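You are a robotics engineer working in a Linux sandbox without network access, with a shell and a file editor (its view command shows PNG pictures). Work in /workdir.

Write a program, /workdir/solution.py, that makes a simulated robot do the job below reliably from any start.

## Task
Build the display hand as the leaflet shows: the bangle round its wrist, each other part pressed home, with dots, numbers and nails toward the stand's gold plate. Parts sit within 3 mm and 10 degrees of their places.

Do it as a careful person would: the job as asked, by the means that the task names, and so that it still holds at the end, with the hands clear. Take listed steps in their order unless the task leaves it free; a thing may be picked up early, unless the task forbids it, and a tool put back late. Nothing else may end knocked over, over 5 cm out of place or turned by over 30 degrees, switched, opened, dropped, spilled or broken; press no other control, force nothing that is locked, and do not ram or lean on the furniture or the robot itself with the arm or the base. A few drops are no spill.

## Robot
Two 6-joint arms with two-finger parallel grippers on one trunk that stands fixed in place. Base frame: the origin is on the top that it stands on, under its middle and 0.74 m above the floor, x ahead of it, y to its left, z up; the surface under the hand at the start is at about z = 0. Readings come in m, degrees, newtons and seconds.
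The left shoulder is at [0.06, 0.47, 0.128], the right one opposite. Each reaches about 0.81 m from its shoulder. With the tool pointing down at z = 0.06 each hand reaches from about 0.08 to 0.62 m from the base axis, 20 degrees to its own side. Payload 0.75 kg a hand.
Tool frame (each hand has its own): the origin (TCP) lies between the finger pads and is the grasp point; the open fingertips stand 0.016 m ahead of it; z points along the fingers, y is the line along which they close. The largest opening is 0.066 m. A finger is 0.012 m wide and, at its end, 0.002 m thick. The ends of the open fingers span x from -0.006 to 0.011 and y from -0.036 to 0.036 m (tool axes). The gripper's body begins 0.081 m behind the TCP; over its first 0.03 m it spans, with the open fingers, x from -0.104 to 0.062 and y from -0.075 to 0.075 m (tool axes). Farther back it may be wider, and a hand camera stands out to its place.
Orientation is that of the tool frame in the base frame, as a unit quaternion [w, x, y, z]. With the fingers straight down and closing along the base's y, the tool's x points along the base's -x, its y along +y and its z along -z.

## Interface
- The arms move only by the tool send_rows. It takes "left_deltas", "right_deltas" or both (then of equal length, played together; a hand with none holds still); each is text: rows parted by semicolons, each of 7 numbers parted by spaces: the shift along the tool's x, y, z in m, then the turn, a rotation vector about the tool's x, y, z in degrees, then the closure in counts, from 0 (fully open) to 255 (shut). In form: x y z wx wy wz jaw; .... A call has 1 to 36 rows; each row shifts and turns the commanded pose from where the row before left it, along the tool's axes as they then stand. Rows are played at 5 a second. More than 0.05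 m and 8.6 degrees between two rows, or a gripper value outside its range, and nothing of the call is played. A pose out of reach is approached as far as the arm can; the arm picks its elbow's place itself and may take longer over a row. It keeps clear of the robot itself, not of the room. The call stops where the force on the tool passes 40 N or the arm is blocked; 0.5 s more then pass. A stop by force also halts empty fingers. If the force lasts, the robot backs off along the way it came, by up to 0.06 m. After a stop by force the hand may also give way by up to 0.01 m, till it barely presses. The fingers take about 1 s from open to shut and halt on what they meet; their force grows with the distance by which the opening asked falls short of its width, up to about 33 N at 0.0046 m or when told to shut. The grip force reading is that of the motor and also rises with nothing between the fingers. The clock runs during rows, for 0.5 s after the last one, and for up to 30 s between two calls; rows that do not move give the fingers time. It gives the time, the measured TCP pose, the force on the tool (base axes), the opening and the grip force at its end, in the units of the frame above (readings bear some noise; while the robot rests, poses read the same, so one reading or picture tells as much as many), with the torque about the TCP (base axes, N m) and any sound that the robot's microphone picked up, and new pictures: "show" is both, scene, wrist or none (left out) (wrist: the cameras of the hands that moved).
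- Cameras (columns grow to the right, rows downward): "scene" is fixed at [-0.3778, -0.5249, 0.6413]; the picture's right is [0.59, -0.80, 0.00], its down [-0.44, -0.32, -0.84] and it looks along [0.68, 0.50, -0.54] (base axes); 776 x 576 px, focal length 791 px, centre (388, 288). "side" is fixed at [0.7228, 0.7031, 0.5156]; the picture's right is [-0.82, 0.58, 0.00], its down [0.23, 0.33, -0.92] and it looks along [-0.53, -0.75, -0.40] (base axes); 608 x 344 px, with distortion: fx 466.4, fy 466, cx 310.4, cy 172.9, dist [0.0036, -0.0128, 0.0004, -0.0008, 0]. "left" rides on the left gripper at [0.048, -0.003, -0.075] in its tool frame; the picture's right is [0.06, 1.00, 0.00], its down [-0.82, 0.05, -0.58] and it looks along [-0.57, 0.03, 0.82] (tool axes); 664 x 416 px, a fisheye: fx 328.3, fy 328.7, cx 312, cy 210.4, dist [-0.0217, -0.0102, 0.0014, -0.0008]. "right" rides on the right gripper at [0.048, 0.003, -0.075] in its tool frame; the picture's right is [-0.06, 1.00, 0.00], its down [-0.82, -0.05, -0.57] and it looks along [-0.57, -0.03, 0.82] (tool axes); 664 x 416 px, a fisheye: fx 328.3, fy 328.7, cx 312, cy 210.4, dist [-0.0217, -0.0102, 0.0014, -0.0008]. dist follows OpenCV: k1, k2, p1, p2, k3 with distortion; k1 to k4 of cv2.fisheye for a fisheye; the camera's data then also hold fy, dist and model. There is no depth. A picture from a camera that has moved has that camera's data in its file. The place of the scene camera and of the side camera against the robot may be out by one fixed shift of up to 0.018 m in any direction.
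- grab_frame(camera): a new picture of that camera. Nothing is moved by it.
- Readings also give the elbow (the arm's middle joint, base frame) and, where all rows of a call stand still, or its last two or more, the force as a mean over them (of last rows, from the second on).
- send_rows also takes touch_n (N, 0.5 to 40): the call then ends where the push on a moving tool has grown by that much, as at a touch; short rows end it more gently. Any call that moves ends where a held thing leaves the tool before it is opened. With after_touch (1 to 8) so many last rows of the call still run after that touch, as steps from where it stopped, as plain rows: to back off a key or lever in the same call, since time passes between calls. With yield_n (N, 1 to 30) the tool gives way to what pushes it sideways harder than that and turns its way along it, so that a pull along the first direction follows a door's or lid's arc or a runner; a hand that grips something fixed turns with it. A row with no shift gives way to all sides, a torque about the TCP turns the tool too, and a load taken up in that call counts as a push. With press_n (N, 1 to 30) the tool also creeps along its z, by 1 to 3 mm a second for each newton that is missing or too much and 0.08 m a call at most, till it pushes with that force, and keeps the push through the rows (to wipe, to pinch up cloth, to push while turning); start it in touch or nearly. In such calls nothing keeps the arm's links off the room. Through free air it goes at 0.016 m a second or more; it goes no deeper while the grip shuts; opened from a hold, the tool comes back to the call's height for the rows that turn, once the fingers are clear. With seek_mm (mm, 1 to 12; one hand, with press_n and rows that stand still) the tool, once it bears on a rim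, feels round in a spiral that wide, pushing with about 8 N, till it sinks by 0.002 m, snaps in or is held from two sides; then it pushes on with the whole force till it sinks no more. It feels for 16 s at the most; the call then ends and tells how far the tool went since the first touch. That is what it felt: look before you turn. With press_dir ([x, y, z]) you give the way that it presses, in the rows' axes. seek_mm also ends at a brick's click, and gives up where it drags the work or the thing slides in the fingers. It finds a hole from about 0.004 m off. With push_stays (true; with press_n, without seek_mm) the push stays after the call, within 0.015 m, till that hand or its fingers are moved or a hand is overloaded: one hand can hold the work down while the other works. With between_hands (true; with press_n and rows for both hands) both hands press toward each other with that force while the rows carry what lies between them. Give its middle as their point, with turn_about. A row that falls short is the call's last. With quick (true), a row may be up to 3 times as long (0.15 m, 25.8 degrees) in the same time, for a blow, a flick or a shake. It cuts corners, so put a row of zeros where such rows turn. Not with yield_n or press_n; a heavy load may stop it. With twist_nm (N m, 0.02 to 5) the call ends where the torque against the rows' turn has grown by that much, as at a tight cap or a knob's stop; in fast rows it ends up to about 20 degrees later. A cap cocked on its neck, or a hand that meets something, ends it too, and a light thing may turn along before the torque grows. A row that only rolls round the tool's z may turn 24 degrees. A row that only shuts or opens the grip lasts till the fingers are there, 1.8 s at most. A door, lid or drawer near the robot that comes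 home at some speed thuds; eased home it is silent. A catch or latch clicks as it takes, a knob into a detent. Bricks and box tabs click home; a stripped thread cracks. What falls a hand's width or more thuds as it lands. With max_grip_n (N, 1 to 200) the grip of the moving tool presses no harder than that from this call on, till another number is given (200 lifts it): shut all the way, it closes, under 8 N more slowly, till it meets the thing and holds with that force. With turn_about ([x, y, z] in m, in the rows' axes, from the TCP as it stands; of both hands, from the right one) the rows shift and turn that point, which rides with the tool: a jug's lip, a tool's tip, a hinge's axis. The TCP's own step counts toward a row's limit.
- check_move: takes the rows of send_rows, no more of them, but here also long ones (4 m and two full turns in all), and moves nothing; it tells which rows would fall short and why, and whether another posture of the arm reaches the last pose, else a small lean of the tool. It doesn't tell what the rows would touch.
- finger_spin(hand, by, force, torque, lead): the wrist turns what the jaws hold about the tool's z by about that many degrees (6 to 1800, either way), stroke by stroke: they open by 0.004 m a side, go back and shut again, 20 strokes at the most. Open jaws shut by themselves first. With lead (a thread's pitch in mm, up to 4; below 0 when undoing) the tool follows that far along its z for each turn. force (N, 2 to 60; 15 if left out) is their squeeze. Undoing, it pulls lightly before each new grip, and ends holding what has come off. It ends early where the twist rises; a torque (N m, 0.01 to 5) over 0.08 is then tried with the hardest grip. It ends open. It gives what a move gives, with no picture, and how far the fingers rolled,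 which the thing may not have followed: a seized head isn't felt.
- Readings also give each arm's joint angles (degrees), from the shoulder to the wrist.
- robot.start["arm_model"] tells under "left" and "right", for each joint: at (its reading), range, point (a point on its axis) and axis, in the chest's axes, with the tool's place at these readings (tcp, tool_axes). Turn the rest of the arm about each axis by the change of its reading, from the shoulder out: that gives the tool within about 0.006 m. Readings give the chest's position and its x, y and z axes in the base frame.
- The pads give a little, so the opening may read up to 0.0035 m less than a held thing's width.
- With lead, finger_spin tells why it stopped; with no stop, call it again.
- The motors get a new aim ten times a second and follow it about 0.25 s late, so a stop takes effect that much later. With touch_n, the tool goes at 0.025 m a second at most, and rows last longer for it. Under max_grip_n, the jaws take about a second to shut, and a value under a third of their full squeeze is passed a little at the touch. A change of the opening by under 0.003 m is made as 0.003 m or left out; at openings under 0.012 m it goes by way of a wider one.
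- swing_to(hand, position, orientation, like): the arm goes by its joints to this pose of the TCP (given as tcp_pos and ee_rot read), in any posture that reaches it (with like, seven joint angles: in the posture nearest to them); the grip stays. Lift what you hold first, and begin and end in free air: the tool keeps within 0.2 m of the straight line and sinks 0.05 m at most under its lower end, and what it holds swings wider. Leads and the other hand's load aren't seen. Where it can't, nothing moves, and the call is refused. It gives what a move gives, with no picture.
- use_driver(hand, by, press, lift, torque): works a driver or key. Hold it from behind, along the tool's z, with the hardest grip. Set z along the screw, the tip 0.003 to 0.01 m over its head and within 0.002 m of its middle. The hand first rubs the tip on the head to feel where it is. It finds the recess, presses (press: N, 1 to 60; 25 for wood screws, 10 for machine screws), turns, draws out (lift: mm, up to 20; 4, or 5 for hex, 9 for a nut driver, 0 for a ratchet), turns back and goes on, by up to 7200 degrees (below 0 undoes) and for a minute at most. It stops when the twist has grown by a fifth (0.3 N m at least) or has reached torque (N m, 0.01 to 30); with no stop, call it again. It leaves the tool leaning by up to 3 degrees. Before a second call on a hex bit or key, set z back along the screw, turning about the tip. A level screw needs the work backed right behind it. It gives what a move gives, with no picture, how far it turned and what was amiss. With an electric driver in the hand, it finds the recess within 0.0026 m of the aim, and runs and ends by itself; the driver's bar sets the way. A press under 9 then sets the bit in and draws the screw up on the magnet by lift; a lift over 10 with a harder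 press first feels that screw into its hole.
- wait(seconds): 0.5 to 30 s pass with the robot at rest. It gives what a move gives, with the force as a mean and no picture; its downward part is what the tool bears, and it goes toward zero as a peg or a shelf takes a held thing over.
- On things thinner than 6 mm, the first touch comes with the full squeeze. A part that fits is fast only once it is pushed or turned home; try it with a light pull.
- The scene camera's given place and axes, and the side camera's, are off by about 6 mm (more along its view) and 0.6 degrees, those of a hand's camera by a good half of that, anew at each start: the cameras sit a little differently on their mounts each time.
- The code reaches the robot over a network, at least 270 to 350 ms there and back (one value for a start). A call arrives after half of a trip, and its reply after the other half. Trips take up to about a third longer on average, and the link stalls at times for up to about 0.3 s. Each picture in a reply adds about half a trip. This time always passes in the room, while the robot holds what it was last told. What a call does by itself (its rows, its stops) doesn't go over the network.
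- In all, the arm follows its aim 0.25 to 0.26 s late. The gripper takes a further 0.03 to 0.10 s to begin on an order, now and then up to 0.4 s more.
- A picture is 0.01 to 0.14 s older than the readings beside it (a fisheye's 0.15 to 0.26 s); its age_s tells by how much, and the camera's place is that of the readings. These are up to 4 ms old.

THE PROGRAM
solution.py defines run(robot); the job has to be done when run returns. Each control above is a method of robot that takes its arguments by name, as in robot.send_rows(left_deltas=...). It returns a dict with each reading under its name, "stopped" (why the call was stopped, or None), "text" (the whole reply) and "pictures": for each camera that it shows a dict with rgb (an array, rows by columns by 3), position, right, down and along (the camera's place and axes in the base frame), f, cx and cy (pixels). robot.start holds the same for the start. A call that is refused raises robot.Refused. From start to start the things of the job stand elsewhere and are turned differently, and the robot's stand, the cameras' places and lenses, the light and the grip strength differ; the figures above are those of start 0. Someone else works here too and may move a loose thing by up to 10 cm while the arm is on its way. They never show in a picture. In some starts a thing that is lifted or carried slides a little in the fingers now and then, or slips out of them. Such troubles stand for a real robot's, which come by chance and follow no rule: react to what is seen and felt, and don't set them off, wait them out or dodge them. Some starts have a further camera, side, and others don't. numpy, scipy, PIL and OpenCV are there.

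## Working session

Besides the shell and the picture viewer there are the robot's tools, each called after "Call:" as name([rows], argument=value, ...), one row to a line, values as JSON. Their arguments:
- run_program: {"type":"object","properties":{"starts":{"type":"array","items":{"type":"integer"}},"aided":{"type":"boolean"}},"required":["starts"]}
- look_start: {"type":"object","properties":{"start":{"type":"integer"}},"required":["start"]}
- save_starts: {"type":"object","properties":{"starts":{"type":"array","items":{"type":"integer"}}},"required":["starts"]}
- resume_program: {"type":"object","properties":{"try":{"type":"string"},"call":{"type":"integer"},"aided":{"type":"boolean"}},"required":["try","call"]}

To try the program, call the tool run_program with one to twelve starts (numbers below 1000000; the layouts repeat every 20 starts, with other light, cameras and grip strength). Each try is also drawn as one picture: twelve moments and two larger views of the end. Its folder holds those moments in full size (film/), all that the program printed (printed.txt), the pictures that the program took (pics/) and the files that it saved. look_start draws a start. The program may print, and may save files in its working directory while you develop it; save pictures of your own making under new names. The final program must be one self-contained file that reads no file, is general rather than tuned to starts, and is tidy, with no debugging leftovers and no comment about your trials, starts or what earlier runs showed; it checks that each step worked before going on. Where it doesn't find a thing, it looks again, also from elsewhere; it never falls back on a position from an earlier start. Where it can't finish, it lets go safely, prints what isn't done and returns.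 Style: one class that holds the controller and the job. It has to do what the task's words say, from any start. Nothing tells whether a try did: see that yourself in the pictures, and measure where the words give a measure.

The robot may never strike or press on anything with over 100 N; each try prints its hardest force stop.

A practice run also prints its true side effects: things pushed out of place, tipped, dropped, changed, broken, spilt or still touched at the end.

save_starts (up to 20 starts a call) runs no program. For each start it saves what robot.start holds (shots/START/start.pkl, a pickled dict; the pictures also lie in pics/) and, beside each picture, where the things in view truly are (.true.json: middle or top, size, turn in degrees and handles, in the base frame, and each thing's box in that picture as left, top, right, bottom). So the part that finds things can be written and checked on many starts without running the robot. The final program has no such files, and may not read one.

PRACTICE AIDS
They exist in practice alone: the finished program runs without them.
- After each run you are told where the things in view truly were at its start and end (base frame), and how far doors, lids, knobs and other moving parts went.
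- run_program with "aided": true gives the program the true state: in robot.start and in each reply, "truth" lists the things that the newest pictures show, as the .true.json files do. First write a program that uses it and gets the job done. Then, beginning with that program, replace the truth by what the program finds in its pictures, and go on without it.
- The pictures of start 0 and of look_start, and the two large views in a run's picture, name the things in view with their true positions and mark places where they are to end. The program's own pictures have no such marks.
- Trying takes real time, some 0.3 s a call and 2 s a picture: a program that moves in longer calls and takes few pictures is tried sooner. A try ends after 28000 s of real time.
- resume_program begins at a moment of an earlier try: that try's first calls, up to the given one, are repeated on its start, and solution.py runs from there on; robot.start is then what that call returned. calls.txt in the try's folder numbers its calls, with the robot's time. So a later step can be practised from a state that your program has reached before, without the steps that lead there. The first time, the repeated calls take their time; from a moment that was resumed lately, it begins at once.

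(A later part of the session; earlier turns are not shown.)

```bash
cd /workdir && sed -n 301,580p src/e_core.py
```

```text
                                         **options)
            self.take_in(reply)
            if reply["stopped"]:
                return False
        return True

    def drive(self, path):
        """Follows a path of joint angles through free air. Each command leads its joint by what
        friction and weight take from it, and that lead is learned from long moves."""
        arm = self.arm
        lead = np.clip((arm.asked - arm.joints) / heft(arm.chain, arm.joints), arm.falling, arm.rising)
        last, run, commands = arm.joints, np.zeros(6), []
        for joints in path:
            step = (joints - last) * (np.abs(joints - last) > 0.015 * DEG)
            last, run = last + step, run * (run * step >= 0) + step
            lead = np.select([run > 0, run < 0], [arm.rising, arm.falling], lead)
            commands.append(joints + lead * heft(arm.chain, joints))
        self.play(commands)
        self.dbg_lag(run)  #dbg
        lag = (arm.asked - arm.joints) / heft(arm.chain, arm.joints)
        for known, side in ((arm.rising, 1), (arm.falling, -1)) if arm.anchored else ():
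            known += (side * run > 2 * DEG) * 0.3 * np.clip(lag - known, -0.6 * DEG, 0.6 * DEG)

    def play(self, commands):
        if not self.send(list(commands) + [commands[-1]]):
            raise RuntimeError("the hand met something")

    def eased(self, start, end):
        """Shares of a move from rest to rest, one for each row."""
        step = step_to(start, end)
        rows = 1 + int(1.5 * max(np.linalg.norm(step[:3]) / 0.012, np.linalg.norm(step[3:]) / (7 * DEG)))
        return (1 - np.cos(np.linspace(0, np.pi, rows + 1)[1:])) / 2

    def line(self, poses):
        """Joint angles that take the jaws in straight lines through poses."""
        joints, start, path = self.arm.joints, self.pose(self.arm.jaws), []
        for end in poses:
            for share in self.eased(start, end):
                joints = self.joints_for(self.arm, moved(start, share * step_to(start, end)), joints)
                if joints is None:
                    raise RuntimeError("a move leads out of reach")
                path.append(joints)
            start = end
        return path

    def go(self, *poses):
        self.drive(self.line(poses))

    def altered(self, command, motion):
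        """A joint command after a rigid motion of the jaws in the room."""
        command = self.joints_for(self.arm, motion @ self.jaws_at(self.arm, command), command)
        if command is None:
            raise RuntimeError("a move leads out of reach")
        return command

    def dip(self, command):
        """Rises over a command and comes down on it. The joints stick and slip by millimetres, but
        when they always come from the same side they always stop equally far from their command."""
        outward = self.pose(self.arm.jaws)[:3, 3] - self.arm.chain.shoulder[:3, 3]
        axes = np.array([UP, unit(np.cross(UP, outward))]) * MM
        self.play([self.altered(command, frame(shift @ axes)) for shift in np.array(
            [(5, 0), (10, 3), (10, 5), (10, 5), (7.5, 3), (5, 1), (2.5, 0), (0, 0)])])

    def settle(self, name, goal, within):
        """After a dip, dips again till a frame that rides on the jaws has stopped at a pose. The
        shoulder sticks most, so the last millimetres are made up by leaning the wrist a little."""
        for _ in range(8):
            pose = self.pose(name)
            miss, turn = goal[:3, 3] - pose[:3, 3], pose[:3, :3] @ step_to(pose, goal)[3:]
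            self.note('  miss', name, miss / MM, turn / DEG)  #dbg
            level = abs(miss[2]) < 2.5 * MM
            if np.hypot(*miss[:2]) < within and level and np.abs(turn).max() < 1.3 * DEG:
                return
            shift = miss * (0.85, 0.85, 0 if level else 0.7)
            lever = pose[:3, 3] - apply(self.pose(self.arm.jaws), WRIST)
            lean = np.cross(lever, shift * (1, 1, 0)) / (lever @ lever)
            motion = frame(pose[:3, 3] + shift, lean if np.abs(turn - lean).max() < DEG else turn)
            self.dip(self.altered(self.arm.asked, motion @ frame(-pose[:3, 3])))

    def sink(self, name, level, pace):
        """Goes on down after a dip till a frame has reached a height or is held up."""
        arm, stalls = self.arm, 0
        for _ in range(30):
            height = self.pose(name)[2, 3]
            if height < level + 1 * MM or stalls > (1.7 * pace if arm.force[2] < 14 else 0) or self.snapped:
                return
            step = np.clip(0.6 * (height - level), 1.3 * MM, pace)
            self.play([self.altered(arm.asked, frame(-UP * step * share)) for share in (0.5, 1)])
            stalls = stalls + step if height - self.pose(name)[2, 3] < 0.25 * step else 0

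    def bend(self, arm, joints, point):
        """What the joint commands must lead by for each newton of push straight down at a point."""
        tool, rates = forward(arm.chain, joints + arm.bias)
        tool = self.nodes[arm.hand + " base"].pose @ tool
        spot = inverse(tool) @ frame(point)
        return -(adjoint(inverse(spot)) @ rates)[2] / STIFFNESS

    def push(self, name, goal, hopeless):
        """Presses a part down, harder and harder till it snaps home, then eases off. Pushed aslant it
        would jam, so the wrist leans against any drift of the jaws."""
        arm, force = self.arm, 0
        aim = apply(self.pose(arm.jaws), PINCH) + (goal - self.pose(name))[:3, 3] / 2
        for count in range(15):
            wrist, pinch = apply(self.pose(arm.jaws), [WRIST, PINCH])
            lever, miss = pinch - wrist, (aim - pinch) * (1, 1, 0)
            if self.snapped or force > 40 or np.linalg.norm(miss) > 4 * MM or count and hopeless():
                break
            more = 4.5 * (np.linalg.norm(miss) < 1.3 * MM)
            force += more
            command = self.altered(arm.asked, frame(wrist, np.cross(lever, miss) / (lever @ lever))
                                   @ frame(-wrist)) + more * self.bend(arm, arm.joints, pinch)
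            if not self.send([(arm.asked + command) / 2, command, command]):
                break
            self.note('  push', step_to(self.seat(name), self.pose(name)) / U, 'F', arm.force, 'w %.1f' % (arm.width / MM), force, 'off %.1f' % (np.hypot(*(aim - apply(self.pose(arm.jaws), PINCH))[:2]) / MM))  #dbg
        if arm.anchored:
            self.play(np.linspace(arm.asked, self.relaxed(), 4)[1:])

    def grip(self, opening):
        arm = self.arm
        arm.opening = opening
        self.send([arm.asked])

    # ------------------------------------------------------------ keeping clear

    def obstacles(self, without=None):
        """Points on the robot's trunk and on all parts; a lost one counts where it was last seen."""
        self.last_seen.update({name: self.pose(name) for name in self.known()})
        return np.concatenate([TRUNK] + [apply(pose, self.parts[name].shape.cloud)
                                         for name, pose in self.last_seen.items() if name != without])

    def beyond(self, points):
        """How far points lie outside the space over the work, where other things may stand."""
        (x, y, z), (ahead, left, right) = np.transpose(points), self.bounds
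        aside = np.maximum(y - left, -y - right)
        return np.max([np.minimum(x - z / 3 - ahead, 0.28 - z), 0 * z,
                       np.min([aside, 0.08 + 0.7 * aside - z, 0.17 - z], 0)], 0)

    def stake_out(self):
        """The work reaches a little past the places where its parts were first found."""
        for name in self.found - set(self.homes):
            self.homes[name] = self.pose(name)
            x, y, _ = apply(self.homes[name], self.parts[name].shape.cloud).T
            self.bounds = np.maximum(self.bounds, np.max([x, y, -y], 1) + 0.055)

    def bulk(self, width, name=None, held=None):
        """The convex bodies that move with the jaws, each with its pose on them."""
        bodies = [(hull, np.eye(4)) for hull in gripper_hulls(width)]
        if name:
            bodies += [(hull, held) for _, hull in self.parts[name].shape.hulls]
        return bodies

    def load_of(self, width):
        """The same for the hand as it is: with what it holds, or else with the jaws at a width."""
        if self.load is None:
            return self.bulk(width)
        return self.bulk(self.move.width, self.load, self.pose(self.load, self.arm.jaws))

    def way_out(self, arm, pose, bulk, cloud):
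        """Poses that lead the jaws in straight lines from this one into free air; None if none do.
        Straight up is best, but a deep slot is rather left sideways."""
        joints = self.reaches(arm, pose)
        if joints is None:
            return None
        least = min(clearance(pose, bulk, cloud) - 1 * MM, 2.5 * MM)
        homeward = arm.chain.shoulder[:3, 3] - pose[:3, 3]
        around = sorted(unit(np.array([(np.cos(a), np.sin(a), 0.3) for a in np.arange(24) * np.pi / 12])),
                        key=lambda way: -way @ homeward)

        def run(start, way, longest, floor, points):
            for distance in np.arange(4, longest + 1, 4) * MM:
                there = shifted(start, way * distance)
                room = clearance(there, bulk, points)
                if room < floor:
                    return None
                if room >= ROOM:
                    return there if self.reaches(arm, there, joints) is not None else None

        there = run(pose, UP, 52, least, cloud)
        if there is not None:
            return [there]
        starts = list(takewhile(
            lambda start: clearance(start, bulk, cloud) >= least and self.reaches(arm, start, joints) is not None,
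            (shifted(pose, UP * rise * MM) for rise in range(0, 60, 4))))
        taller = np.r_[cloud, cloud + UP * 4 * MM]  # going sideways, the arm may sag
        for start in starts[3::3] + starts[:1]:
            for floor in (max(clearance(start, bulk, taller) - 0.5 * MM, least), least):
                for way in around + [UP, -pose[:3, 2]]:
                    there = run(start, way, 96, floor, taller)
                    if there is not None:
                        return [start, there]
        return None

    def wriggle(self, pose, wanted):
        """Poses that lead on from this one, each by the small move that gains the jaws most room."""
        arm, random, way = self.arm, np.random.default_rng(0), [pose]
        bulk, cloud = self.load_of(arm.opening), self.obstacles(self.load)
        while len(way) < 20 and clearance(way[-1], bulk, cloud) < wanted:
            steps = unit(random.normal(size=(60, 6))) * ([6 * MM] * 3 + [3 * DEG] * 3)
            options = [moved(way[-1], step) for step in steps]
            way.append(max([option for option in options if self.reaches(arm, option) is not None],
                           key=lambda option: clearance(option, bulk, cloud) + 0.3 * option[2, 3],
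                           default=way[-1]))
        return way

    def outside(self, pose):
        """The way out from a pose for the jaws as they are."""
        arm = self.arm
        way = self.way_out(arm, pose, self.load_of(arm.opening), self.obstacles(self.load))
        return way or self.wriggle(pose, ROOM)

    def travel(self, goal):
        """Moves through free air to a pose of the jaws, round whatever stands between."""
        arm = self.arm
        if not arm.anchored:
            self.anchor(self.relaxed())
        bulk, cloud = self.load_of(max(arm.width, arm.opening)), self.obstacles(self.load)
        ends = [(self.pose(arm.jaws), arm.joints), (goal, self.reaches(arm, goal))]
        if ends[1][1] is None:
            raise RuntimeError("a place is out of reach")
        least = min([clearance(pose, bulk, cloud) for pose, _ in ends] + [ROOM]) - 2 * MM
        outmost = max(self.beyond(apply(pose, EXTREMES)).max() for pose, _ in ends)
        detours = []
        for pose, joints in ends:
            home = unit((arm.chain.shoulder[:3, 3] - pose[:3, 3]) * (1, 1, 0))
            axes = np.array([home, np.cross(UP, home), UP]) * MM
            stops = [self.reaches(arm, shifted(pose, shift @ axes), joints) for shift in np.array([
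                (0, 0, 30), (0, 0, 70), (0, 0, 130), (60, 0, 30), (110, 0, 70), (30, 80, 20),
                (30, -80, 20), (100, 100, 30), (100, -100, 30)])]
            detours.append([joints] + [stop for stop in stops if stop is not None])
        routes = [(arm.joints, first, second, ends[1][1]) for first, second in product(*detours)]
        routes.sort(key=lambda route: np.linalg.norm(np.diff(route, axis=0)[:, :3], axis=1).sum())
        free = {}

        def leg_is_free(leg, start, end, spare):
            key = (leg, start.tobytes(), end.tobytes())
            if key not in free:
                steps = 2 + int(np.abs((end - start) * (1, 1, 1, 0.4, 0.4, 0.2)).max() / (1.2 * DEG))
                poses = ((self.jaws_at(arm, start + share * (end - start)), min(share, 1 - share, 0.25))
                         for share in np.linspace(0, 1, steps))
                free[key] = all(self.beyond(apply(pose, EXTREMES)).max() < outmost + 10 * MM
                                and clearance(pose, bulk, cloud) >= least + 4 * spare * share
                                for pose, share in poses)
            return free[key]

        for route in routes:
            legs = list(zip(route, route[1:]))
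            spare = min(15 * MM, np.abs(route[2] - route[1])[:3].max() * 0.03)
            if all(leg_is_free(k, *legs[k], spare * (k == 1)) for k in (0, 2, 1)):
                break
        else:
            raise RuntimeError("no free way")
        path = []
        for start, end in legs:
            if np.any(start != end):
                rows = 2 + int((2.5 if outmost else 1.4) * np.abs((end - start) / (5, 6, 7, 8, 8, 8)).max() / DEG)
                path += [start + (end - start) * (1 - np.cos(a)) / 2
                         for a in np.linspace(0, np.pi, rows + 1)[1:]]
        self.drive(path)
        self.anchor(arm.asked)

    def withdraw(self):
        self.go(*self.outside(self.pose(self.arm.jaws)))

    def park(self):
        self.travel(frame((0.25, 0.31 * self.arm.side, 0.22)) @ pointing(-30 * self.arm.side * DEG))

    def use(self, arm):
        """Lets an arm work, once the other one is out of its way."""
        if arm is not self.arm:
            self.park()
            self.arm = arm
```

```bash
cd /workdir && cat src/f_find.py src/f_job.py src/g_main.py
```

```text
    # ------------------------------------------------------------ finding

    def vantage(self, hand, point, distance, slope, azimuth):
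        """Takes the camera to see a point from about that far, off the vertical and from that side."""
        arm = self.arms[hand]
        bulk, cloud = self.load_of(hand, OPENING), self.obstacles(arm.load)
        mount = self.pose(hand + " camera", hand + " jaws")[:3, 3]
        for less, turn, back in sorted(product((0, 12, 24), (0, 20, -20, 40, -40, 65, -65), (0, 40, 80)),
                                       key=lambda o: 2 * o[0] + abs(o[1]) + o[2] / 2):
            sight = pointing(azimuth + turn * DEG, (slope - less) * DEG)
            jaws = sight @ frame(turn=(0, 17 * DEG, 0))
            jaws[:3, 3] = point - (distance + back * MM) * sight[:3, 2] - jaws[:3, :3] @ mount
            if (self.beyond(apply(jaws, EXTREMES)).max() <= max(0, self.beyond(point) - 0.04)
                    and self.reaches(hand, jaws) is not None and clearance(jaws, bulk, cloud) > 2 * ROOM):
                self.travel(hand, jaws)
                self.note('vantage', hand, point / MM, distance, slope - less, '%.0f' % (azimuth / DEG + turn), back)  #dbg
                return self.look(hand)
        return None

    def candidates(self, view, name, centre, radius):
        """Where a part may be in a picture: each place with its fit and a score."""
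        part, camera, options = self.parts[name], self.pose(view.camera), []
        level = (4, 4, 4) if name in self.homes else (1.5, 0.3, 0.3)
        for pose in scan(view, camera, part, rests_of(part), centre, radius, 7 if name in DIGITS else 3):
            for aside, turn in ((3, 10), (1, 6)):
                self.place(name, None, pose, doubt(aside, aside, *level, turn))
                fit = self.fitted(view, name)
                if fit is None or fit.quality < 0.45:
                    break
                pose = camera @ fit.pose
                if name not in self.homes:
                    pose = upright(*pose[:2, 3], part.floor, yaw_of(pose))
            else:
                colour = colouring(view, part, apply(fit.pose, part.spots)[:, None])[0]
                options.append(Record(name=name, fit=fit, pose=pose, spread=doubt(30, 30, *level, 10),
                                      score=fit.quality * min(1, colour + 0.3)))
        return options

    def discover(self, view, names, centre, radius):
        """Gives each part its own place among those in a picture. Returns the parts that got one."""
        taken = [self.pose(name)[:3, 3] for name in self.known() if name not in self.built]
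        places, best = [], {}
        for name in names:
            for option in self.candidates(view, name, centre, radius):
                here = option.pose[:3, 3]
                if (option.score > 0.4 and (name not in self.homes or here[0] < self.bounds[0] + 0.035)
                        and all(np.linalg.norm(here - other) > 14 * MM for other in taken)):
                    if all(np.linalg.norm(here - other) > 16 * MM for other in places):
                        places.append(here)
                    key = names.index(name), np.linalg.norm(places - here, axis=1).argmin()
                    best[key] = max(option, best.get(key, option), key=lambda o: o.score)
        scores = np.zeros((len(names), len(places)))
        for key, option in best.items():
            scores[key] = option.score
        self.note('  scores', [n[:3] for n in names], (scores * 100).astype(int).tolist())  #dbg
        pairs = [key for key in zip(*linear_sum_assignment(-scores)) if scores[key] > 0.6]
        chosen = [best[key] for key in pairs
                  if len(pairs) == len(names) or scores[key] == scores[:, key[1]].max()]
        for option in chosen:
            self.place(option.name, None, option.pose, option.spread)
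            self.fuse(view.camera, option.name, option.fit)
            self.last_seen[option.name] = self.pose(option.name)
            self.dbg_fit(view, option.name, option.fit)  #dbg
        return [option.name for option in chosen]

    def line_up(self, view, names):
        """Small parts that were set out in a row all face across it, which tells their turn best.
        Returns the parts in groups that face alike."""
        kind = self.parts[names[0]].kind
        mates = np.array(names + [name for name in self.known()
                                  if self.parts[name].kind == kind and self.nodes[name].parent is None])
        spots = np.array([self.pose(name)[:2, 3] for name in mates])
        row = max([np.abs((spots - a) @ (unit(b - a)[::-1] * (1, -1))) < 2.5 * MM
                   for a, b in combinations(spots, 2)], key=np.sum, default=[])
        if np.sum(row) < 3:
            return [[name] for name in names]
        along = np.linalg.svd(spots[row] - spots[row].mean(0))[2][0]
        votes = sum(self.pose(name)[:2, 0] * (1 if name in names else 5) for name in mates[row])
        yaw, lined = np.arctan2(*(along * np.sign(along @ votes))[::-1]), []
        for name in mates[row]:
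            turn = wrapped(yaw - yaw_of(self.pose(name)))
            self.note('  row', name, '%.0f' % (turn / DEG))  #dbg
            if name not in self.homes or abs(wrapped(turn, np.pi)) < 25 * DEG:
                self.spin(name, turn)
                self.loosen(name, doubt(1, 1, 0, 0, 0, 40))
                self.fuse(view.camera, name, Record(at=self.pose(name, view.camera), pull=np.zeros(6),
                                                    info=np.diag([0, 0, 0, 0, 0, 1 / DEG ** 2])))
                self.see(view, name)
                lined += [name] * (name in names)
        return [lined] * bool(lined) + [[name] for name in names if name not in lined]

    def turn_to_front(self, view, names):
        """Settles by their marks which way round parts stand that face alike. False if none show."""
        if self.parts[names[0]].mark is None:
            return True
        front, back = (np.mean([
            marking(view, self.parts[name].mark, self.pose(name, view.camera) @ upright(0, 0, 0, turn))
            for name in names]) for turn in (0, np.pi))
        self.note('  marks', names, '%.1f %.1f' % (front, back))  #dbg
        for name in names if back > front else []:
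            self.spin(name, np.pi)
        return max(front, back) > max(1, 1.5 * min(front, back))

    def inspect(self, hand, names, glimpsed):
        """Looks at parts of one kind from near by, from side to side till all have shown their fronts."""
        centre = np.mean([self.last_seen[name][:3, 3] for name in glimpsed], 0)
        outward = centre - (self.arms[hand].chain.shoulder[:3, 3] if names == ["stand"] else 0)
        azimuth = np.arctan2(outward[1], outward[0]) / (1 if names == ["stand"] else 3)
        for turn in (0, 50, -50, 100, -100):
            view = self.vantage(hand, centre + UP * 20 * MM, 0.22, 42, azimuth + turn * DEG)
            missing = [name for name in names if name not in self.found]
            seen = self.discover(view, missing, centre, 0.11) if view else []
            for group in self.line_up(view, seen) if seen else []:
                if self.turn_to_front(view, group):
                    self.found.update(map(str, group))
            if len(self.found & set(names)) >= len(glimpsed):
                return

    def locate(self, hand, name, others=()):
        """Searches from high up for a part, and on the way for others: where it is likely first."""
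        side = 1 if hand == "left" else -1
        usual = (0.23, 0, 0) if name == "stand" else (0.27, 0.25 * side, 0)
        start = self.last_seen[name][:3, 3] * (1, 1, 0) if name in self.last_seen else np.array(usual)
        around = [(0.13 * np.cos(a), 0.13 * np.sin(a), 0) for a in np.arange(6) * np.pi / 3]
        for spot in np.clip(start + np.array([(0, 0, 0)] + around), (0.1, -1, 0), (self.bounds[0], 1, 0)):
            if name in self.found:
                break
            outward = spot - self.arms[hand].chain.shoulder[:3, 3]
            view = self.vantage(hand, spot, 0.34, 22, np.arctan2(outward[1], outward[0] + 0.1))
            missing = [other for other in self.parts
                       if other in (name, *others) and other not in self.found]
            glimpsed = self.discover(view, missing, spot, 0.17) if view else []
            for kind in dict.fromkeys(self.parts[other].kind for other in glimpsed):
                self.inspect(hand, *([other for other in group if self.parts[other].kind == kind]
                                     for group in (missing, glimpsed)))
            self.stake_out()
        return name in self.found

    # ------------------------------------------------------------ fitting one part

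    def seat(self, name, above=0.0):
        part = self.parts[name]
        return self.pose(part.host) @ part.seat @ frame(UP * above)

    def risk(self, pose):
        """A cost for jaws that reach outside the work, or go where they have not got to before."""
        near = [np.abs(step_to(pose, other) / ([0.02] * 3 + [0.4] * 3)).max() < 1 for other in self.shunned]
        return np.sum((self.beyond(apply(pose, EXTREMES)) / 0.025) ** 2) + 3 * sum(near)

    def plan(self, hand, name):
        """Chooses a grasp that reaches the part and its seat and leaves room for the jaws at both."""
        part = self.parts[name]
        wide, loose = (self.bulk(part.width + 2 * spare) for spare in SPARE[part.kind])
        seat, hover = self.seat(name), self.seat(name, part.depth + 2 * GAP)
        now, rest = self.obstacles(), self.obstacles(name)
        after = np.r_[rest, apply(seat, part.shape.cloud)]
        options = []
        for awkward, grasp in grasps_of(part):
            joints = self.reaches(hand, hover @ grasp)
            if joints is None or any(self.reaches(hand, pose @ grasp, joints) is None
                                     for pose in (seat, shifted(hover, UP * 12 * MM))):
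                continue
            room = min(clearance(seat @ grasp, loose, rest), clearance(hover @ grasp, loose, rest))
            give = 0 if part.kind == "bangle" else 30 * self.bend(hand, joints, hover[:3, 3]) / (5 * DEG)
            awkward += (np.sum(give ** 2) + max(0, 50 - joints[2] / DEG) ** 2 / 150 + self.risk(seat @ grasp)
                        + max(0, 5 - room / MM) ** 2 / 4 + (joints[5] / (170 * DEG)) ** 2)
            for spin in np.arange(12 if part.kind == "bangle" else 1) * np.pi / 6:
                pose = self.pose(name) @ upright(0, 0, 0, spin) @ grasp
                joints = self.reaches(hand, pose)
                if joints is not None and room > 0.5 * MM:
                    cramped = max(0, joints[2] / DEG - 130) ** 2 / 200 + (joints[3] / (60 * DEG)) ** 2
                    options.append((awkward + cramped + self.risk(pose), spin, grasp))
        for awkward, spin, grasp in sorted(options, key=lambda option: option[:2]):
            here = self.pose(name) @ upright(0, 0, 0, spin)
            held = self.bulk(part.width, name, inverse(grasp))
            legs = ((here @ grasp, wide, now), (shifted(here, UP * LIFT) @ grasp, held, rest),
                    (hover @ grasp, held, rest), (seat @ grasp, loose, after))
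            if (clearance(here @ grasp, wide, rest) > 1 * MM
                    and all(self.way_out(hand, *leg) is not None for leg in legs)):
                self.spin(name, spin)
                self.note('plan', name, 'cost %.2f' % awkward, 'risk %.1f %.1f' % (self.risk(here @ grasp), self.risk(seat @ grasp)), 'spin %.1f' % spin, 'at', grasp[:3, 3] / MM, 'z', grasp[:3, 2], 'y', grasp[:3, 1], 'q', self.reaches(hand, hover @ grasp) / DEG)  #dbg
                return grasp
        raise RuntimeError("no grasp reaches both the part and its seat")

    def approach(self, hand, name, grasp):
        """Takes the empty jaws to a pose on a part, with one more look at it on the way."""
        jaws, over = hand + " jaws", frame(UP * 9 * MM)
        self.arms[hand].snapped = False
        way = inverse(self.pose(name)) @ self.outside(hand, over @ self.pose(name) @ grasp)[::-1]
        self.travel(hand, self.pose(name) @ way[0])
        self.look(hand, name)
        goal = self.pose(name) @ grasp
        self.shunned.append(goal)
        self.go(hand, *self.pose(name) @ way, over @ goal)
        self.dip(hand, self.arms[hand].asked)
        self.settle(hand, jaws, over @ goal, 1 * MM)
        self.sink(hand, jaws, goal[2, 3] - 1.2 * MM * (name == "bangle"), 6 * MM)
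        self.note('  at', step_to(goal, self.pose(jaws)) / U, 'q', self.arms[hand].joints / DEG)  #dbg
        if np.abs(step_to(self.pose(jaws), goal)[:3]).max() > 3 * MM:
            raise RuntimeError("the jaws do not get to it")
        self.shunned.pop()

    def take(self, hand, name, grasp):
        """Shuts the jaws on a part."""
        part, arm, jaws = self.parts[name], self.arms[hand], hand + " jaws"
        arm.opening, arm.grasp = part.width + 2 * SPARE[part.kind][0], grasp
        self.approach(hand, name, grasp)
        self.grip(hand, 0.0)
        self.note('gripped', '%.1f' % (arm.width / MM), 'want %.1f' % (part.width / MM), 'F', arm.force, step_to(grasp, self.pose(jaws, name)) / U)  #dbg
        if not -3.5 * MM < arm.width - part.width < 2.5 * MM:
            self.found.remove(name)
            raise RuntimeError("the jaws missed it")
        held, rates = self.between(jaws, name)
        unsure = np.diag([0, 0, 0, 0, 0, rates[5] @ self.cov @ rates[5]])
        held[1, 3] -= (held @ grasp @ frame(PINCH))[1, 3]
        arm.load = name
        self.place(name, jaws, held, unsure)
        self.loosen(name, self.in_jaws(name, doubt(0.7, 0.3, 0.9, 5 if name == "bangle" else 0.8, 1.5, 1)))

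    def pick(self, hand, name):
        self.take(hand, name, self.plan(hand, name))
        lifted = shifted(self.pose(hand + " jaws"), UP * LIFT)
        self.go(hand, lifted, *self.outside(hand, lifted))
        self.look(hand)

    def showing_pose(self, hand, name, entry):
        """A pose near the entry from which the camera sees much of the held part and of its host."""
        arm, host = self.arms[hand], self.parts[name].host
        bulk, cloud = self.load_of(hand, 0), self.obstacles(name)
        mount, held = (self.pose(key, hand + " jaws") for key in (hand + " camera", name))

        def worth(pose):
            if self.reaches(hand, pose) is None or clearance(pose, bulk, cloud) < ROOM:
                return -1
            back = inverse(pose @ mount)
            scene = {key: (self.parts[key].shape, back @ self.pose(key)) for key in ["stand"] + self.built}
            scene[name] = (self.parts[name].shape, back @ pose @ held)
            return np.prod([10 + len(outline(arm.view, *scene[key], [scene[other] for other in scene
                                                                     if other != key]).cue)
                            for key in (name, host)])

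        return max([entry] + [shifted(entry, (0.03 * np.cos(a), 0.03 * np.sin(a), 0.005))
                              for a in np.arange(8) * np.pi / 4], key=worth)

    def target(self, hand, name, above=0.0):
        """The pose for a held part over its seat. The bangle keeps the slant it has in the jaws."""
        slant = np.eye(4)
        if name == "bangle":
            grasp = self.arms[hand].grasp
            slant, pinch = grasp @ self.pose(name, hand + " jaws"), apply(grasp, PINCH)
            slant[:3, 3] += pinch - apply(slant, pinch)
        return self.seat(name, above) @ slant

    def way_in(self, hand, name):
        """Poses that lead from free air to where the held part hovers over its seat."""
        hover = self.target(hand, name, self.parts[name].depth + 2 * GAP) @ self.pose(hand + " jaws", name)
        return self.outside(hand, hover)[::-1] + [hover]

    def check_hold(self, hand):
        """Looks at the held part and at the work, either of which may have shifted a little."""
        self.loosen("stand", doubt(0.4, 0.4, 0, 0, 0, 0.3))
        self.look(hand, "stand")

    def bring(self, hand, name):
        self.travel(hand, self.showing_pose(hand, name, self.way_in(hand, name)[0]))
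        self.check_hold(hand)
        way = self.way_in(hand, name)
        self.note('  way', [(p[:3, 3] - way[-1][:3, 3]) / MM for p in way[:-1]])  #dbg
        self.travel(hand, way[0])
        self.go(hand, *way)

    def proud(self, name):
        """How far a part stands off its seat."""
        return (inverse(self.seat(name)) @ self.pose(name))[2, 3]

    def insert(self, hand, name):
        """Sets a hovering part gently onto its seat and pushes. From a rim it lifts and aims anew."""
        arm, part = self.arms[hand], self.parts[name]
        hovering, entered = arm.asked, max(part.depth - 4.5 * MM, 6.6 * MM)
        spacing = np.array([2.2, 1.5] if name == "palm" else [1.2, 1.2]) * MM
        for count, (x, y, turn) in enumerate(AIMS):
            if count:
                self.dip(hand, hovering)
            if count in (1, 4, 7):
                self.withdraw(hand)
                self.bring(hand, name)
                hovering = arm.asked
            self.dip(hand, hovering)
            self.check_hold(hand)
            goal = self.seat(name, part.depth + GAP) @ upright(*spacing * (x, y), 0, turn * DEG)
            self.settle(hand, name, goal, 0.55 * MM)
            self.dbg_truth(hand, name)  #dbg
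            hovering = arm.asked
            self.sink(hand, name, self.seat(name)[2, 3], 3 * MM)
            aside = np.hypot(*step_to(goal, self.pose(name))[:2])
            self.note('  sunk', step_to(self.seat(name), self.pose(name)) / U, 'F', arm.force)  #dbg
            if not arm.snapped: self.dbg_truth(hand, name)  #dbg
            if arm.snapped or aside < 1.1 * MM or self.proud(name) < entered:
                limit = entered if count < 2 else max(entered, part.depth - 2.2 * MM)
                self.push(hand, name, lambda: not -2.5 * MM < self.proud(name) < limit
                          or part.kind == "nail" and np.hypot(*step_to(goal, self.pose(name))[:2]) > 3 * MM)
            if not arm.snapped and self.proud(name) < entered:
                self.look(hand)
                self.dbg_truth(hand, name, False)  #dbg
            if arm.snapped or self.proud(name) < entered and part.kind != "nail":
                return
        self.dip(hand, hovering)
        raise RuntimeError("it does not go onto its seat")

    def lower(self, hand, name):
        """Threads the hovering bangle over the wrist and sets it down on the stand."""
        self.dip(hand, self.arms[hand].asked)
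        self.check_hold(hand)
        for start, end in ((self.parts[name].depth + GAP, 46 * MM), (46 * MM, 0.5 * MM)):
            self.settle(hand, name, self.target(hand, name, start), 1 * MM)
            self.sink(hand, name, self.target(hand, name, end)[2, 3], 6 * MM)
        self.note('  sunk', step_to(self.target(hand, name), self.pose(name)) / U, 'F', self.arms[hand].force)  #dbg
        if self.pose(name)[2, 3] > self.target(hand, name, 20 * MM)[2, 3]:
            raise RuntimeError("it does not go over the wrist")

    def release(self, hand, name):
        """Lets go of a part on its seat, draws back and looks how it sits."""
        part, arm = self.parts[name], self.arms[hand]
        pose, cloud = self.pose(hand + " jaws"), self.obstacles()
        arm.load = None
        self.grip(hand, max(part.width + 2 * (SPARE[part.kind][1] + np.array([0, 1, 2, 3.5]) * MM),
                            key=lambda width: clearance(pose, self.bulk(width), cloud)))
        if arm.snapped:
            self.place(name, part.host, part.seat, doubt(0.3, 0.3, 0.4, 0.5, 0.5, 1.5))
        elif name == "bangle":
            self.place(name, part.host, part.seat, doubt(1.5, 3, 0.7, 1, 1, 1))
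        else:
            self.place(name, part.host, shifted(part.seat, UP * 3 * MM), doubt(0.7, 0.7, 2.5, 3, 3, 3))
        self.loosen("stand", doubt(1.5, 1.5, 0, 0, 0, 1.5))
        self.withdraw(hand)
        self.look(hand)
        self.note('seated', name, step_to(self.seat(name), self.pose(name)) / U, arm.snapped)  #dbg

    def withdraw(self, hand):
        self.go(hand, *self.outside(hand, self.pose(hand + " jaws")))

    def reach_down(self, hand, name, height, azimuths):
        """Sets the jaws' tips on a part's axis, at a height on it, as upright as they reach."""
        bulk, cloud = self.bulk(self.arms[hand].opening), self.obstacles(name)
        for tilt, azimuth in product((0, 6, 12, 19, 26), azimuths):
            grasp = frame(UP * height) @ pointing(azimuth * DEG, tilt * DEG) @ frame(-TIPS)
            pose = self.pose(name) @ grasp
            joints = self.reaches(hand, shifted(pose, UP * 20 * MM))
            if joints is not None and joints[2] > 35 * DEG and self.way_out(hand, pose, bulk, cloud):
                return self.approach(hand, name, grasp)
        raise RuntimeError("its top is out of reach")

    def centre(self, hand, name):
        """Spreads the jaws inside the bangle till it lies evenly round the wrist."""
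        for _ in range(3):
            self.note('  bangle at', step_to(self.seat(name), self.pose(name)) / U)  #dbg
            if np.linalg.norm(step_to(self.seat(name), self.pose(name))[:3]) < 1.5 * MM:
                return
            self.arms[hand].opening = 45 * MM
            self.reach_down(hand, "wrist", 5 * MM, (0, 180))
            self.grip(hand, 51 * MM)
            self.grip(hand, 45 * MM)
            self.place(name, "stand", self.parts[name].seat, doubt(1.5, 2, 0.7, 1, 1, 1))
            self.loosen("stand", doubt(1, 1, 0, 0, 0, 1))
            self.withdraw(hand)
            self.look(hand, name)

    def tamp(self, hand, name):
        """Presses on the top of a part that has not snapped. If that won't do, it is to be taken off."""
        arm, part = self.arms[hand], self.parts[name]
        if part.kind != "nail":
            arm.opening, top = 0.0, part.shape.cloud[:, 2].max()
            self.reach_down(hand, name, top + 2 * MM, range(0, 360, 30))
            self.sink(hand, hand + " jaws", self.pose(hand + " jaws")[2, 3] - 10 * MM, 3 * MM)
            self.push(hand, name, lambda: self.pose(hand + " jaws", name)[2, 3] < top + 10 * MM)
            self.withdraw(hand)
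        if not arm.snapped:
            self.hang(name, None)
            raise RuntimeError("it has not snapped home")
        self.place(name, part.host, part.seat, doubt(0.3, 0.3, 0.4, 0.5, 0.5, 1.5))

    # ------------------------------------------------------------ the whole job

    def back_off(self, hand):
        """Opens empty jaws a little and takes the hand into free air."""
        arm = self.arms[hand]
        if arm.load is None and arm.opening == 0:
            self.grip(hand, arm.width + 8 * MM)
        self.withdraw(hand)
        self.go(hand, *self.wriggle(hand, self.pose(hand + " jaws"), 2 * ROOM))

    def fit(self, hand, name):
        """Fits one part. After a mishap it goes on from wherever things then are."""
        arm = self.arms[hand]
        for attempt in range(8):
            try:
                self.note('=====', name, attempt)  #dbg
                if attempt:
                    self.back_off(hand)
                for needed in ("stand", name):
                    if not self.locate(hand, needed):
                        raise RuntimeError(f"the {needed} is nowhere to be seen")
                if self.nodes[name].parent is None:
                    self.pick(hand, name)
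                if arm.load:
                    self.bring(hand, name)
                    (self.lower if name == "bangle" else self.insert)(hand, name)
                    self.release(hand, name)
                if name == "bangle":
                    self.centre(hand, name)
                elif not arm.snapped:
                    self.tamp(hand, name)
                self.built.append(name)
                return True
            except (RuntimeError, self.robot.Refused) as trouble:
                print(f"{name}: {trouble}")
                self.note('TROUBLE', name, trouble)  #dbg
        return False

    def park(self, hand):
        side = 1 if hand == "left" else -1
        self.travel(hand, frame((0.25, 0.31 * side, 0.22)) @ pointing(-30 * side * DEG))

    def build(self):
        steps = list(self.parts)[1:]
        self.park("right")
        for hand, names in (("left", steps[:3]), ("right", steps[3:])):
            if self.built:
                self.vantage(hand, self.pose("wrist")[:3, 3] + UP * 0.04, 0.3, 30, 55 * DEG)
            self.locate(hand, "stand")
            for name in names:
                self.locate(hand, name, names)
            done = all(self.fit(hand, name) for name in names)
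            self.park(hand)
            if not done:
                print("Not fitted:", ", ".join(name for name in steps if name not in self.built))
                return


def run(robot):
    Builder(robot).build()
```

```bash
cd /workdir && cat dbg.py fake.py fk.sh ed.py nt.sh
```

```text
from prog import *
import prog
TN={'hand stand':'stand','jade bangle':'bangle','wrist piece':'wrist','palm piece':'palm','thumb piece':'thumb','index finger piece':'index','middle finger piece':'middle','ring finger piece':'ring','little finger piece':'little','red nail tip':'thumb nail','pink nail tip':'index nail','gold nail tip':'middle nail','purple nail tip':'ring nail','teal nail tip':'little nail'}
def truth_pose(t):
    n=TN[t['name']]; off=(0,0.95,0) if n=='stand' else (11.5,0,0) if n=='palm' else (0,0.64,0) if 'nail' in n else (0,0,11) if n in DIGITS else (0,0,0)
    return upright(*t['centre'][:2],t['foot_top_z'][0],t['yaw']*DEG)@frame(np.array(off)*MM)
def overlay(v,rgb,fits,k=2):
    im=cv2.resize(rgb[:,:,::-1],None,fx=k,fy=k,interpolation=cv2.INTER_CUBIC)
    cs,_=cv2.findContours(v.hidden,cv2.RETR_LIST,cv2.CHAIN_APPROX_NONE)
    cv2.polylines(im,[c*k for c in cs],True,(0,160,160),1)
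    for shape,prior,f,others in fits:
        if f is None: continue
        for pose,col in((prior,(0,0,255)),(f.pose,(255,80,0) if f.quality>0.5 else (255,0,255))):
            e=outline(v,shape,pose,others,4.)
            for u in project(v,apply(pose,e.points)) if len(e.cue) else []:
                cv2.circle(im,tuple(np.round(((u+.5)*k-.5)*16).astype(int)),8 if k==1 else 12,col,-1,cv2.LINE_AA,4)
    return im
import pickle,time,traceback,os,sys
np.set_printoptions(precision=1,suppress=True,linewidth=200)
class Tap:
    def __init__(s,robot): s.robot=robot; s.start=robot.start; s.Refused=robot.Refused; s.log=[('start',{},robot.start)]; s.T={}; s.last=robot.start; s.grab(robot.start)
    def grab(s,r):
        for t in r.get('truth',[]):
            if t['name'] in TN: s.T[TN[t['name']]]=t
        if 'time' in r: s.last=r
    def __getattr__(s,k):
        def f(**a):
            try: r=getattr(s.robot,k)(**a)
            except s.Refused as e: s.log.append((k,a,{'refused':str(e)})); raise
            s.log.append((k,a,r)); s.grab(r); return r
        return f
class Dbg(Builder):
    def __init__(s,robot,save=True,out=sys.stdout):
        s.lags=[]; s.shot=None; s.save=save; s.out=out; super().__init__(Tap(robot))
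    def note(s,*a):
        s.flush(); print('[%d %.0f]'%(len(s.robot.log)-1,s.robot.last['time']),*a,file=s.out,flush=True)
    def dbg_text(s):
        t=s.robot.last['text'].split('\n'); return [l for l in t if not l.startswith(('time','left','right','chest','stops so far'))] or ''
    def dbg_view(s,view,picture):
        s.flush(); s.draw(); s.shot=(len(s.robot.log)-1,view,picture['rgb'],[],[])
    def dbg_fit(s,view,name,fit):
        if fit is None or s.shot is None: return
        pose=s.pose(name,view.camera); s.shot[3].append((s.parts[name].shape,pose,fit,s.in_the_way(view,name)))
        s.shot[4].append('%s %.2f/%d/%.1f'%(name[:3]+'N'*('nail' in name),fit.quality,fit.count,np.linalg.norm(step_to(pose,fit.pose)[:3])/MM))
    def flush(s):
        if s.shot and s.shot[4]: print('[%d] look'%s.shot[0],' '.join(s.shot[4]),file=s.out,flush=True); s.shot[4].clear()
    def draw(s):
        if s.shot and s.save: n,view,rgb,fits,txt=s.shot; cv2.imwrite('o%03d.jpg'%n,overlay(view,rgb,fits))
    def dbg_truth(s,hand,name,grab=True):
        if 'truth' not in s.robot.start or not name or name=='bangle': return
        if grab: s.robot.grab_frame(camera=hand)
        T=s.robot.T; h=s.parts[name].host; e=step_to(s.seat(name),s.pose(name))/U
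        if name in T and h in T:
            t=step_to(truth_pose(T[h])@s.parts[name].seat,truth_pose(T[name]))/U
            s.note('  TRUTH est',e,'true',t[[0,1,2,5]],'tilt',T[name].get('tilt'),T[h].get('tilt'),'estyaw-true %.1f %.1f'%tuple(wrapped(yaw_of(s.pose(n))-T[n]['yaw']*DEG)/DEG for n in(name,h)))
    def check_hold(s,hand):
        Builder.check_hold(s,hand); s.note('  held',step_to(s.held0,s.nodes[s.arms[hand].load].pose)/U); s.dbg_truth(hand,s.arms[hand].load,False)
    def dbg_lag(s,hand,run):
        a=s.arms[hand]; s.lags.append((hand,a.joints/DEG,run/DEG,(a.asked-a.joints)/DEG,a.rising/DEG,a.falling/DEG,a.load))
    def take(s,hand,name,grasp):
        Builder.take(s,hand,name,grasp); s.held0=s.nodes[name].pose.copy()
    def aid(s):
        for n in s.parts:
            if n in s.robot.T and n not in s.found: s.place(n,None,truth_pose(s.robot.T[n]),doubt(2,2,0.3,0.15,0.15,0.7)); s.found.add(n)
        s.stake_out()
def dev_run(robot,cls=Dbg):
    b=cls(robot,out=open('notes.txt','w'))
    try: b.build()
    except Exception: b.flush(); traceback.print_exc(file=sys.stdout)
    finally: b.flush(); b.draw(); pickle.dump(b.lags,open('lags.pkl','wb')); pickle.dump(b.robot.log,open('log.pkl','wb'))
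# kinematic stand-in for the robot: checks planning and rows without the simulator
import sys,pickle,json,glob,time
from dbg import *
class Fake:
    class Refused(Exception): pass
    def __init__(s,n):
        s.start=pickle.load(open(f'/workdir/shots/{n}/start.pkl','rb')); s.t=0; s.ch={h:chain_of(s.start,h) for h in('left','right')}
        s.q={h:s.ch[h].rest.copy() for h in s.ch}; s.qc={h:s.q[h].copy() for h in s.ch}; s.w={h:0.066 for h in s.ch}; s.calls=0
        T={}
        for f in glob.glob(f'/workdir/shots/{n}/pics/*.true.json'):
            for t in json.load(open(f))['things']: T[t['name']]=t
        s.start['truth']=list(T.values())
    def reply(s):
        r=dict(time=s.t,stopped=None,text=''); s.calls+=1
        for h in s.ch:
            T=s.ch[h].shoulder@forward(s.ch[h],s.q[h])[0]
            r.update({h+'_tcp_pos':T[:3,3].round(4),h+'_ee_rot':np.roll(Rotation.from_matrix(T[:3,:3]).as_quat(),1).round(3),h+'_joint angles':np.insert(s.q[h]/DEG,2,0).round(1),h+'_width':s.w[h],h+'_wrist_force':[0,0,0]})
        return r
    def follow(s,h): s.q[h]=np.clip(s.q[h],s.qc[h]-LAG_RISING*1.1,s.qc[h]-LAG_FALLING*1.1)
    def swing_to(s,hand,position,orientation,like):
        s.qc[hand]=np.array(like)[JOINTS]*DEG; s.follow(hand); s.t+=1.5; return s.reply()
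    def send_rows(s,**k):
        for h in s.ch:
            for row in k.get(h+'_deltas','').split(';') if h+'_deltas' in k else []:
                v=np.array(row.split(),float); assert np.linalg.norm(v[:3])<=0.05 and np.linalg.norm(v[3:6])<=8.6
                s.qc[h]=backward(s.ch[h],moved(forward(s.ch[h],s.qc[h])[0],v[:6]*[1,1,1,DEG,DEG,DEG]),s.qc[h]); s.follow(h); s.t+=0.2
                s.w[h]=max(0.066*(1-v[6]/255),s.b.parts[s.b.now].width if v[6]==255 else 0)
        s.t+=0.9; return s.reply()
class Blind(Dbg):
    def dbg_truth(s,*a): pass
    def look(s,hand,*needed):
        v=s.arms[hand].view=view_of(s.robot.start['pictures'][hand]); return v
    def fit(s,hand,name): s.now=name; return Builder.fit(s,hand,name)
    def push(s,hand,name,hopeless): s.arms[hand].snapped=s.now!='index' or not s.arms[hand].load
    def centre(s,hand,name):
        s.nodes[name].pose=shifted(s.nodes[name].pose,(0,0.004,0)); Builder.centre(s,hand,name)
    def note(s,*a):
        if a[0]=='plan' and len(sys.argv)>2: print(*a)
        if a[0]=='  way' and len(sys.argv)>2: print('plan_way',s.now,*[v.round().astype(int).tolist() for v in a[1]])
        if len(sys.argv)>3: print(*a)
        if a[0]=='TROUBLE': print(*a,traceback.extract_tb(a[2].__traceback__)[-2].name)
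prog.print=lambda *a:None
if __name__=='__main__':
  for n in eval(sys.argv[1]):
    rb=Fake(n); b=rb.b=Blind(rb); b.aid(); t=time.time()
    if len(b.known())<14: print(n,'missing',set(b.parts)-set(b.known())); continue
    b.build(); print(n,len(b.built),'sim %.0f s'%rb.t,rb.calls,'calls cpu %.0f'%(time.time()-t),flush=True)
(timeout 560 python3 fake.py 'range(0,10)' v > v/f1.txt 2>&1 &  timeout 560 python3 fake.py 'range(10,20)' v > v/f2.txt 2>&1; wait); cat v/f1.txt v/f2.txt | grep -v '^plan' | awk '/sim/{printf "%s:%s/%s ",$1,$2,$4; next} {print}' | cut -c1-400; echo; grep -h '^plan ' v/f1.txt v/f2.txt | python3 -c "
import sys,re,collections
d=collections.defaultdict(list)
for l in sys.stdin: m=re.match(r'plan (.*) cost (\S+) risk (\S+)',l); d[m.group(1)].append((float(m.group(2)),float(m.group(3))))
print('; '.join('%s %.1f/%.1f r%.1f'%(k,sorted(v)[len(v)//2][0],max(v)[0],max(x[1] for x in v)) for k,v in d.items()))"
def sub(f,a,b):
    s=open(f).read(); assert s.count(a)==1,(f,a,s.count(a)); open(f,'w').write(s.replace(a,b))
A='src/a_geom.py'; C='src/c_vision.py'; D='src/d_misc.py'; E='src/e_core.py'; F='src/f_find.py'; J='src/f_job.py'; G='src/g_main.py'; B='src/b_models.py'
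def cut(f,a,b,new):
    s=open(f).read(); i=s.index(a); j=s.index(b,i); open(f,'w').write(s[:i]+new+s[j:])
# nt.sh RUN_START from to [exclude]
d=runs/$(printf %03d ${1%_*})_start${1#*_}
sed -n "/= $2/,/= $3/p" $d/notes.txt | grep -v "${4:-ZZZ}" | sed 's/^\[\([0-9]*\) [0-9]*\]/\1/' | tr -s ' ' | sed 's/\[ /[/g' | cut -c1-${5:-125}
```

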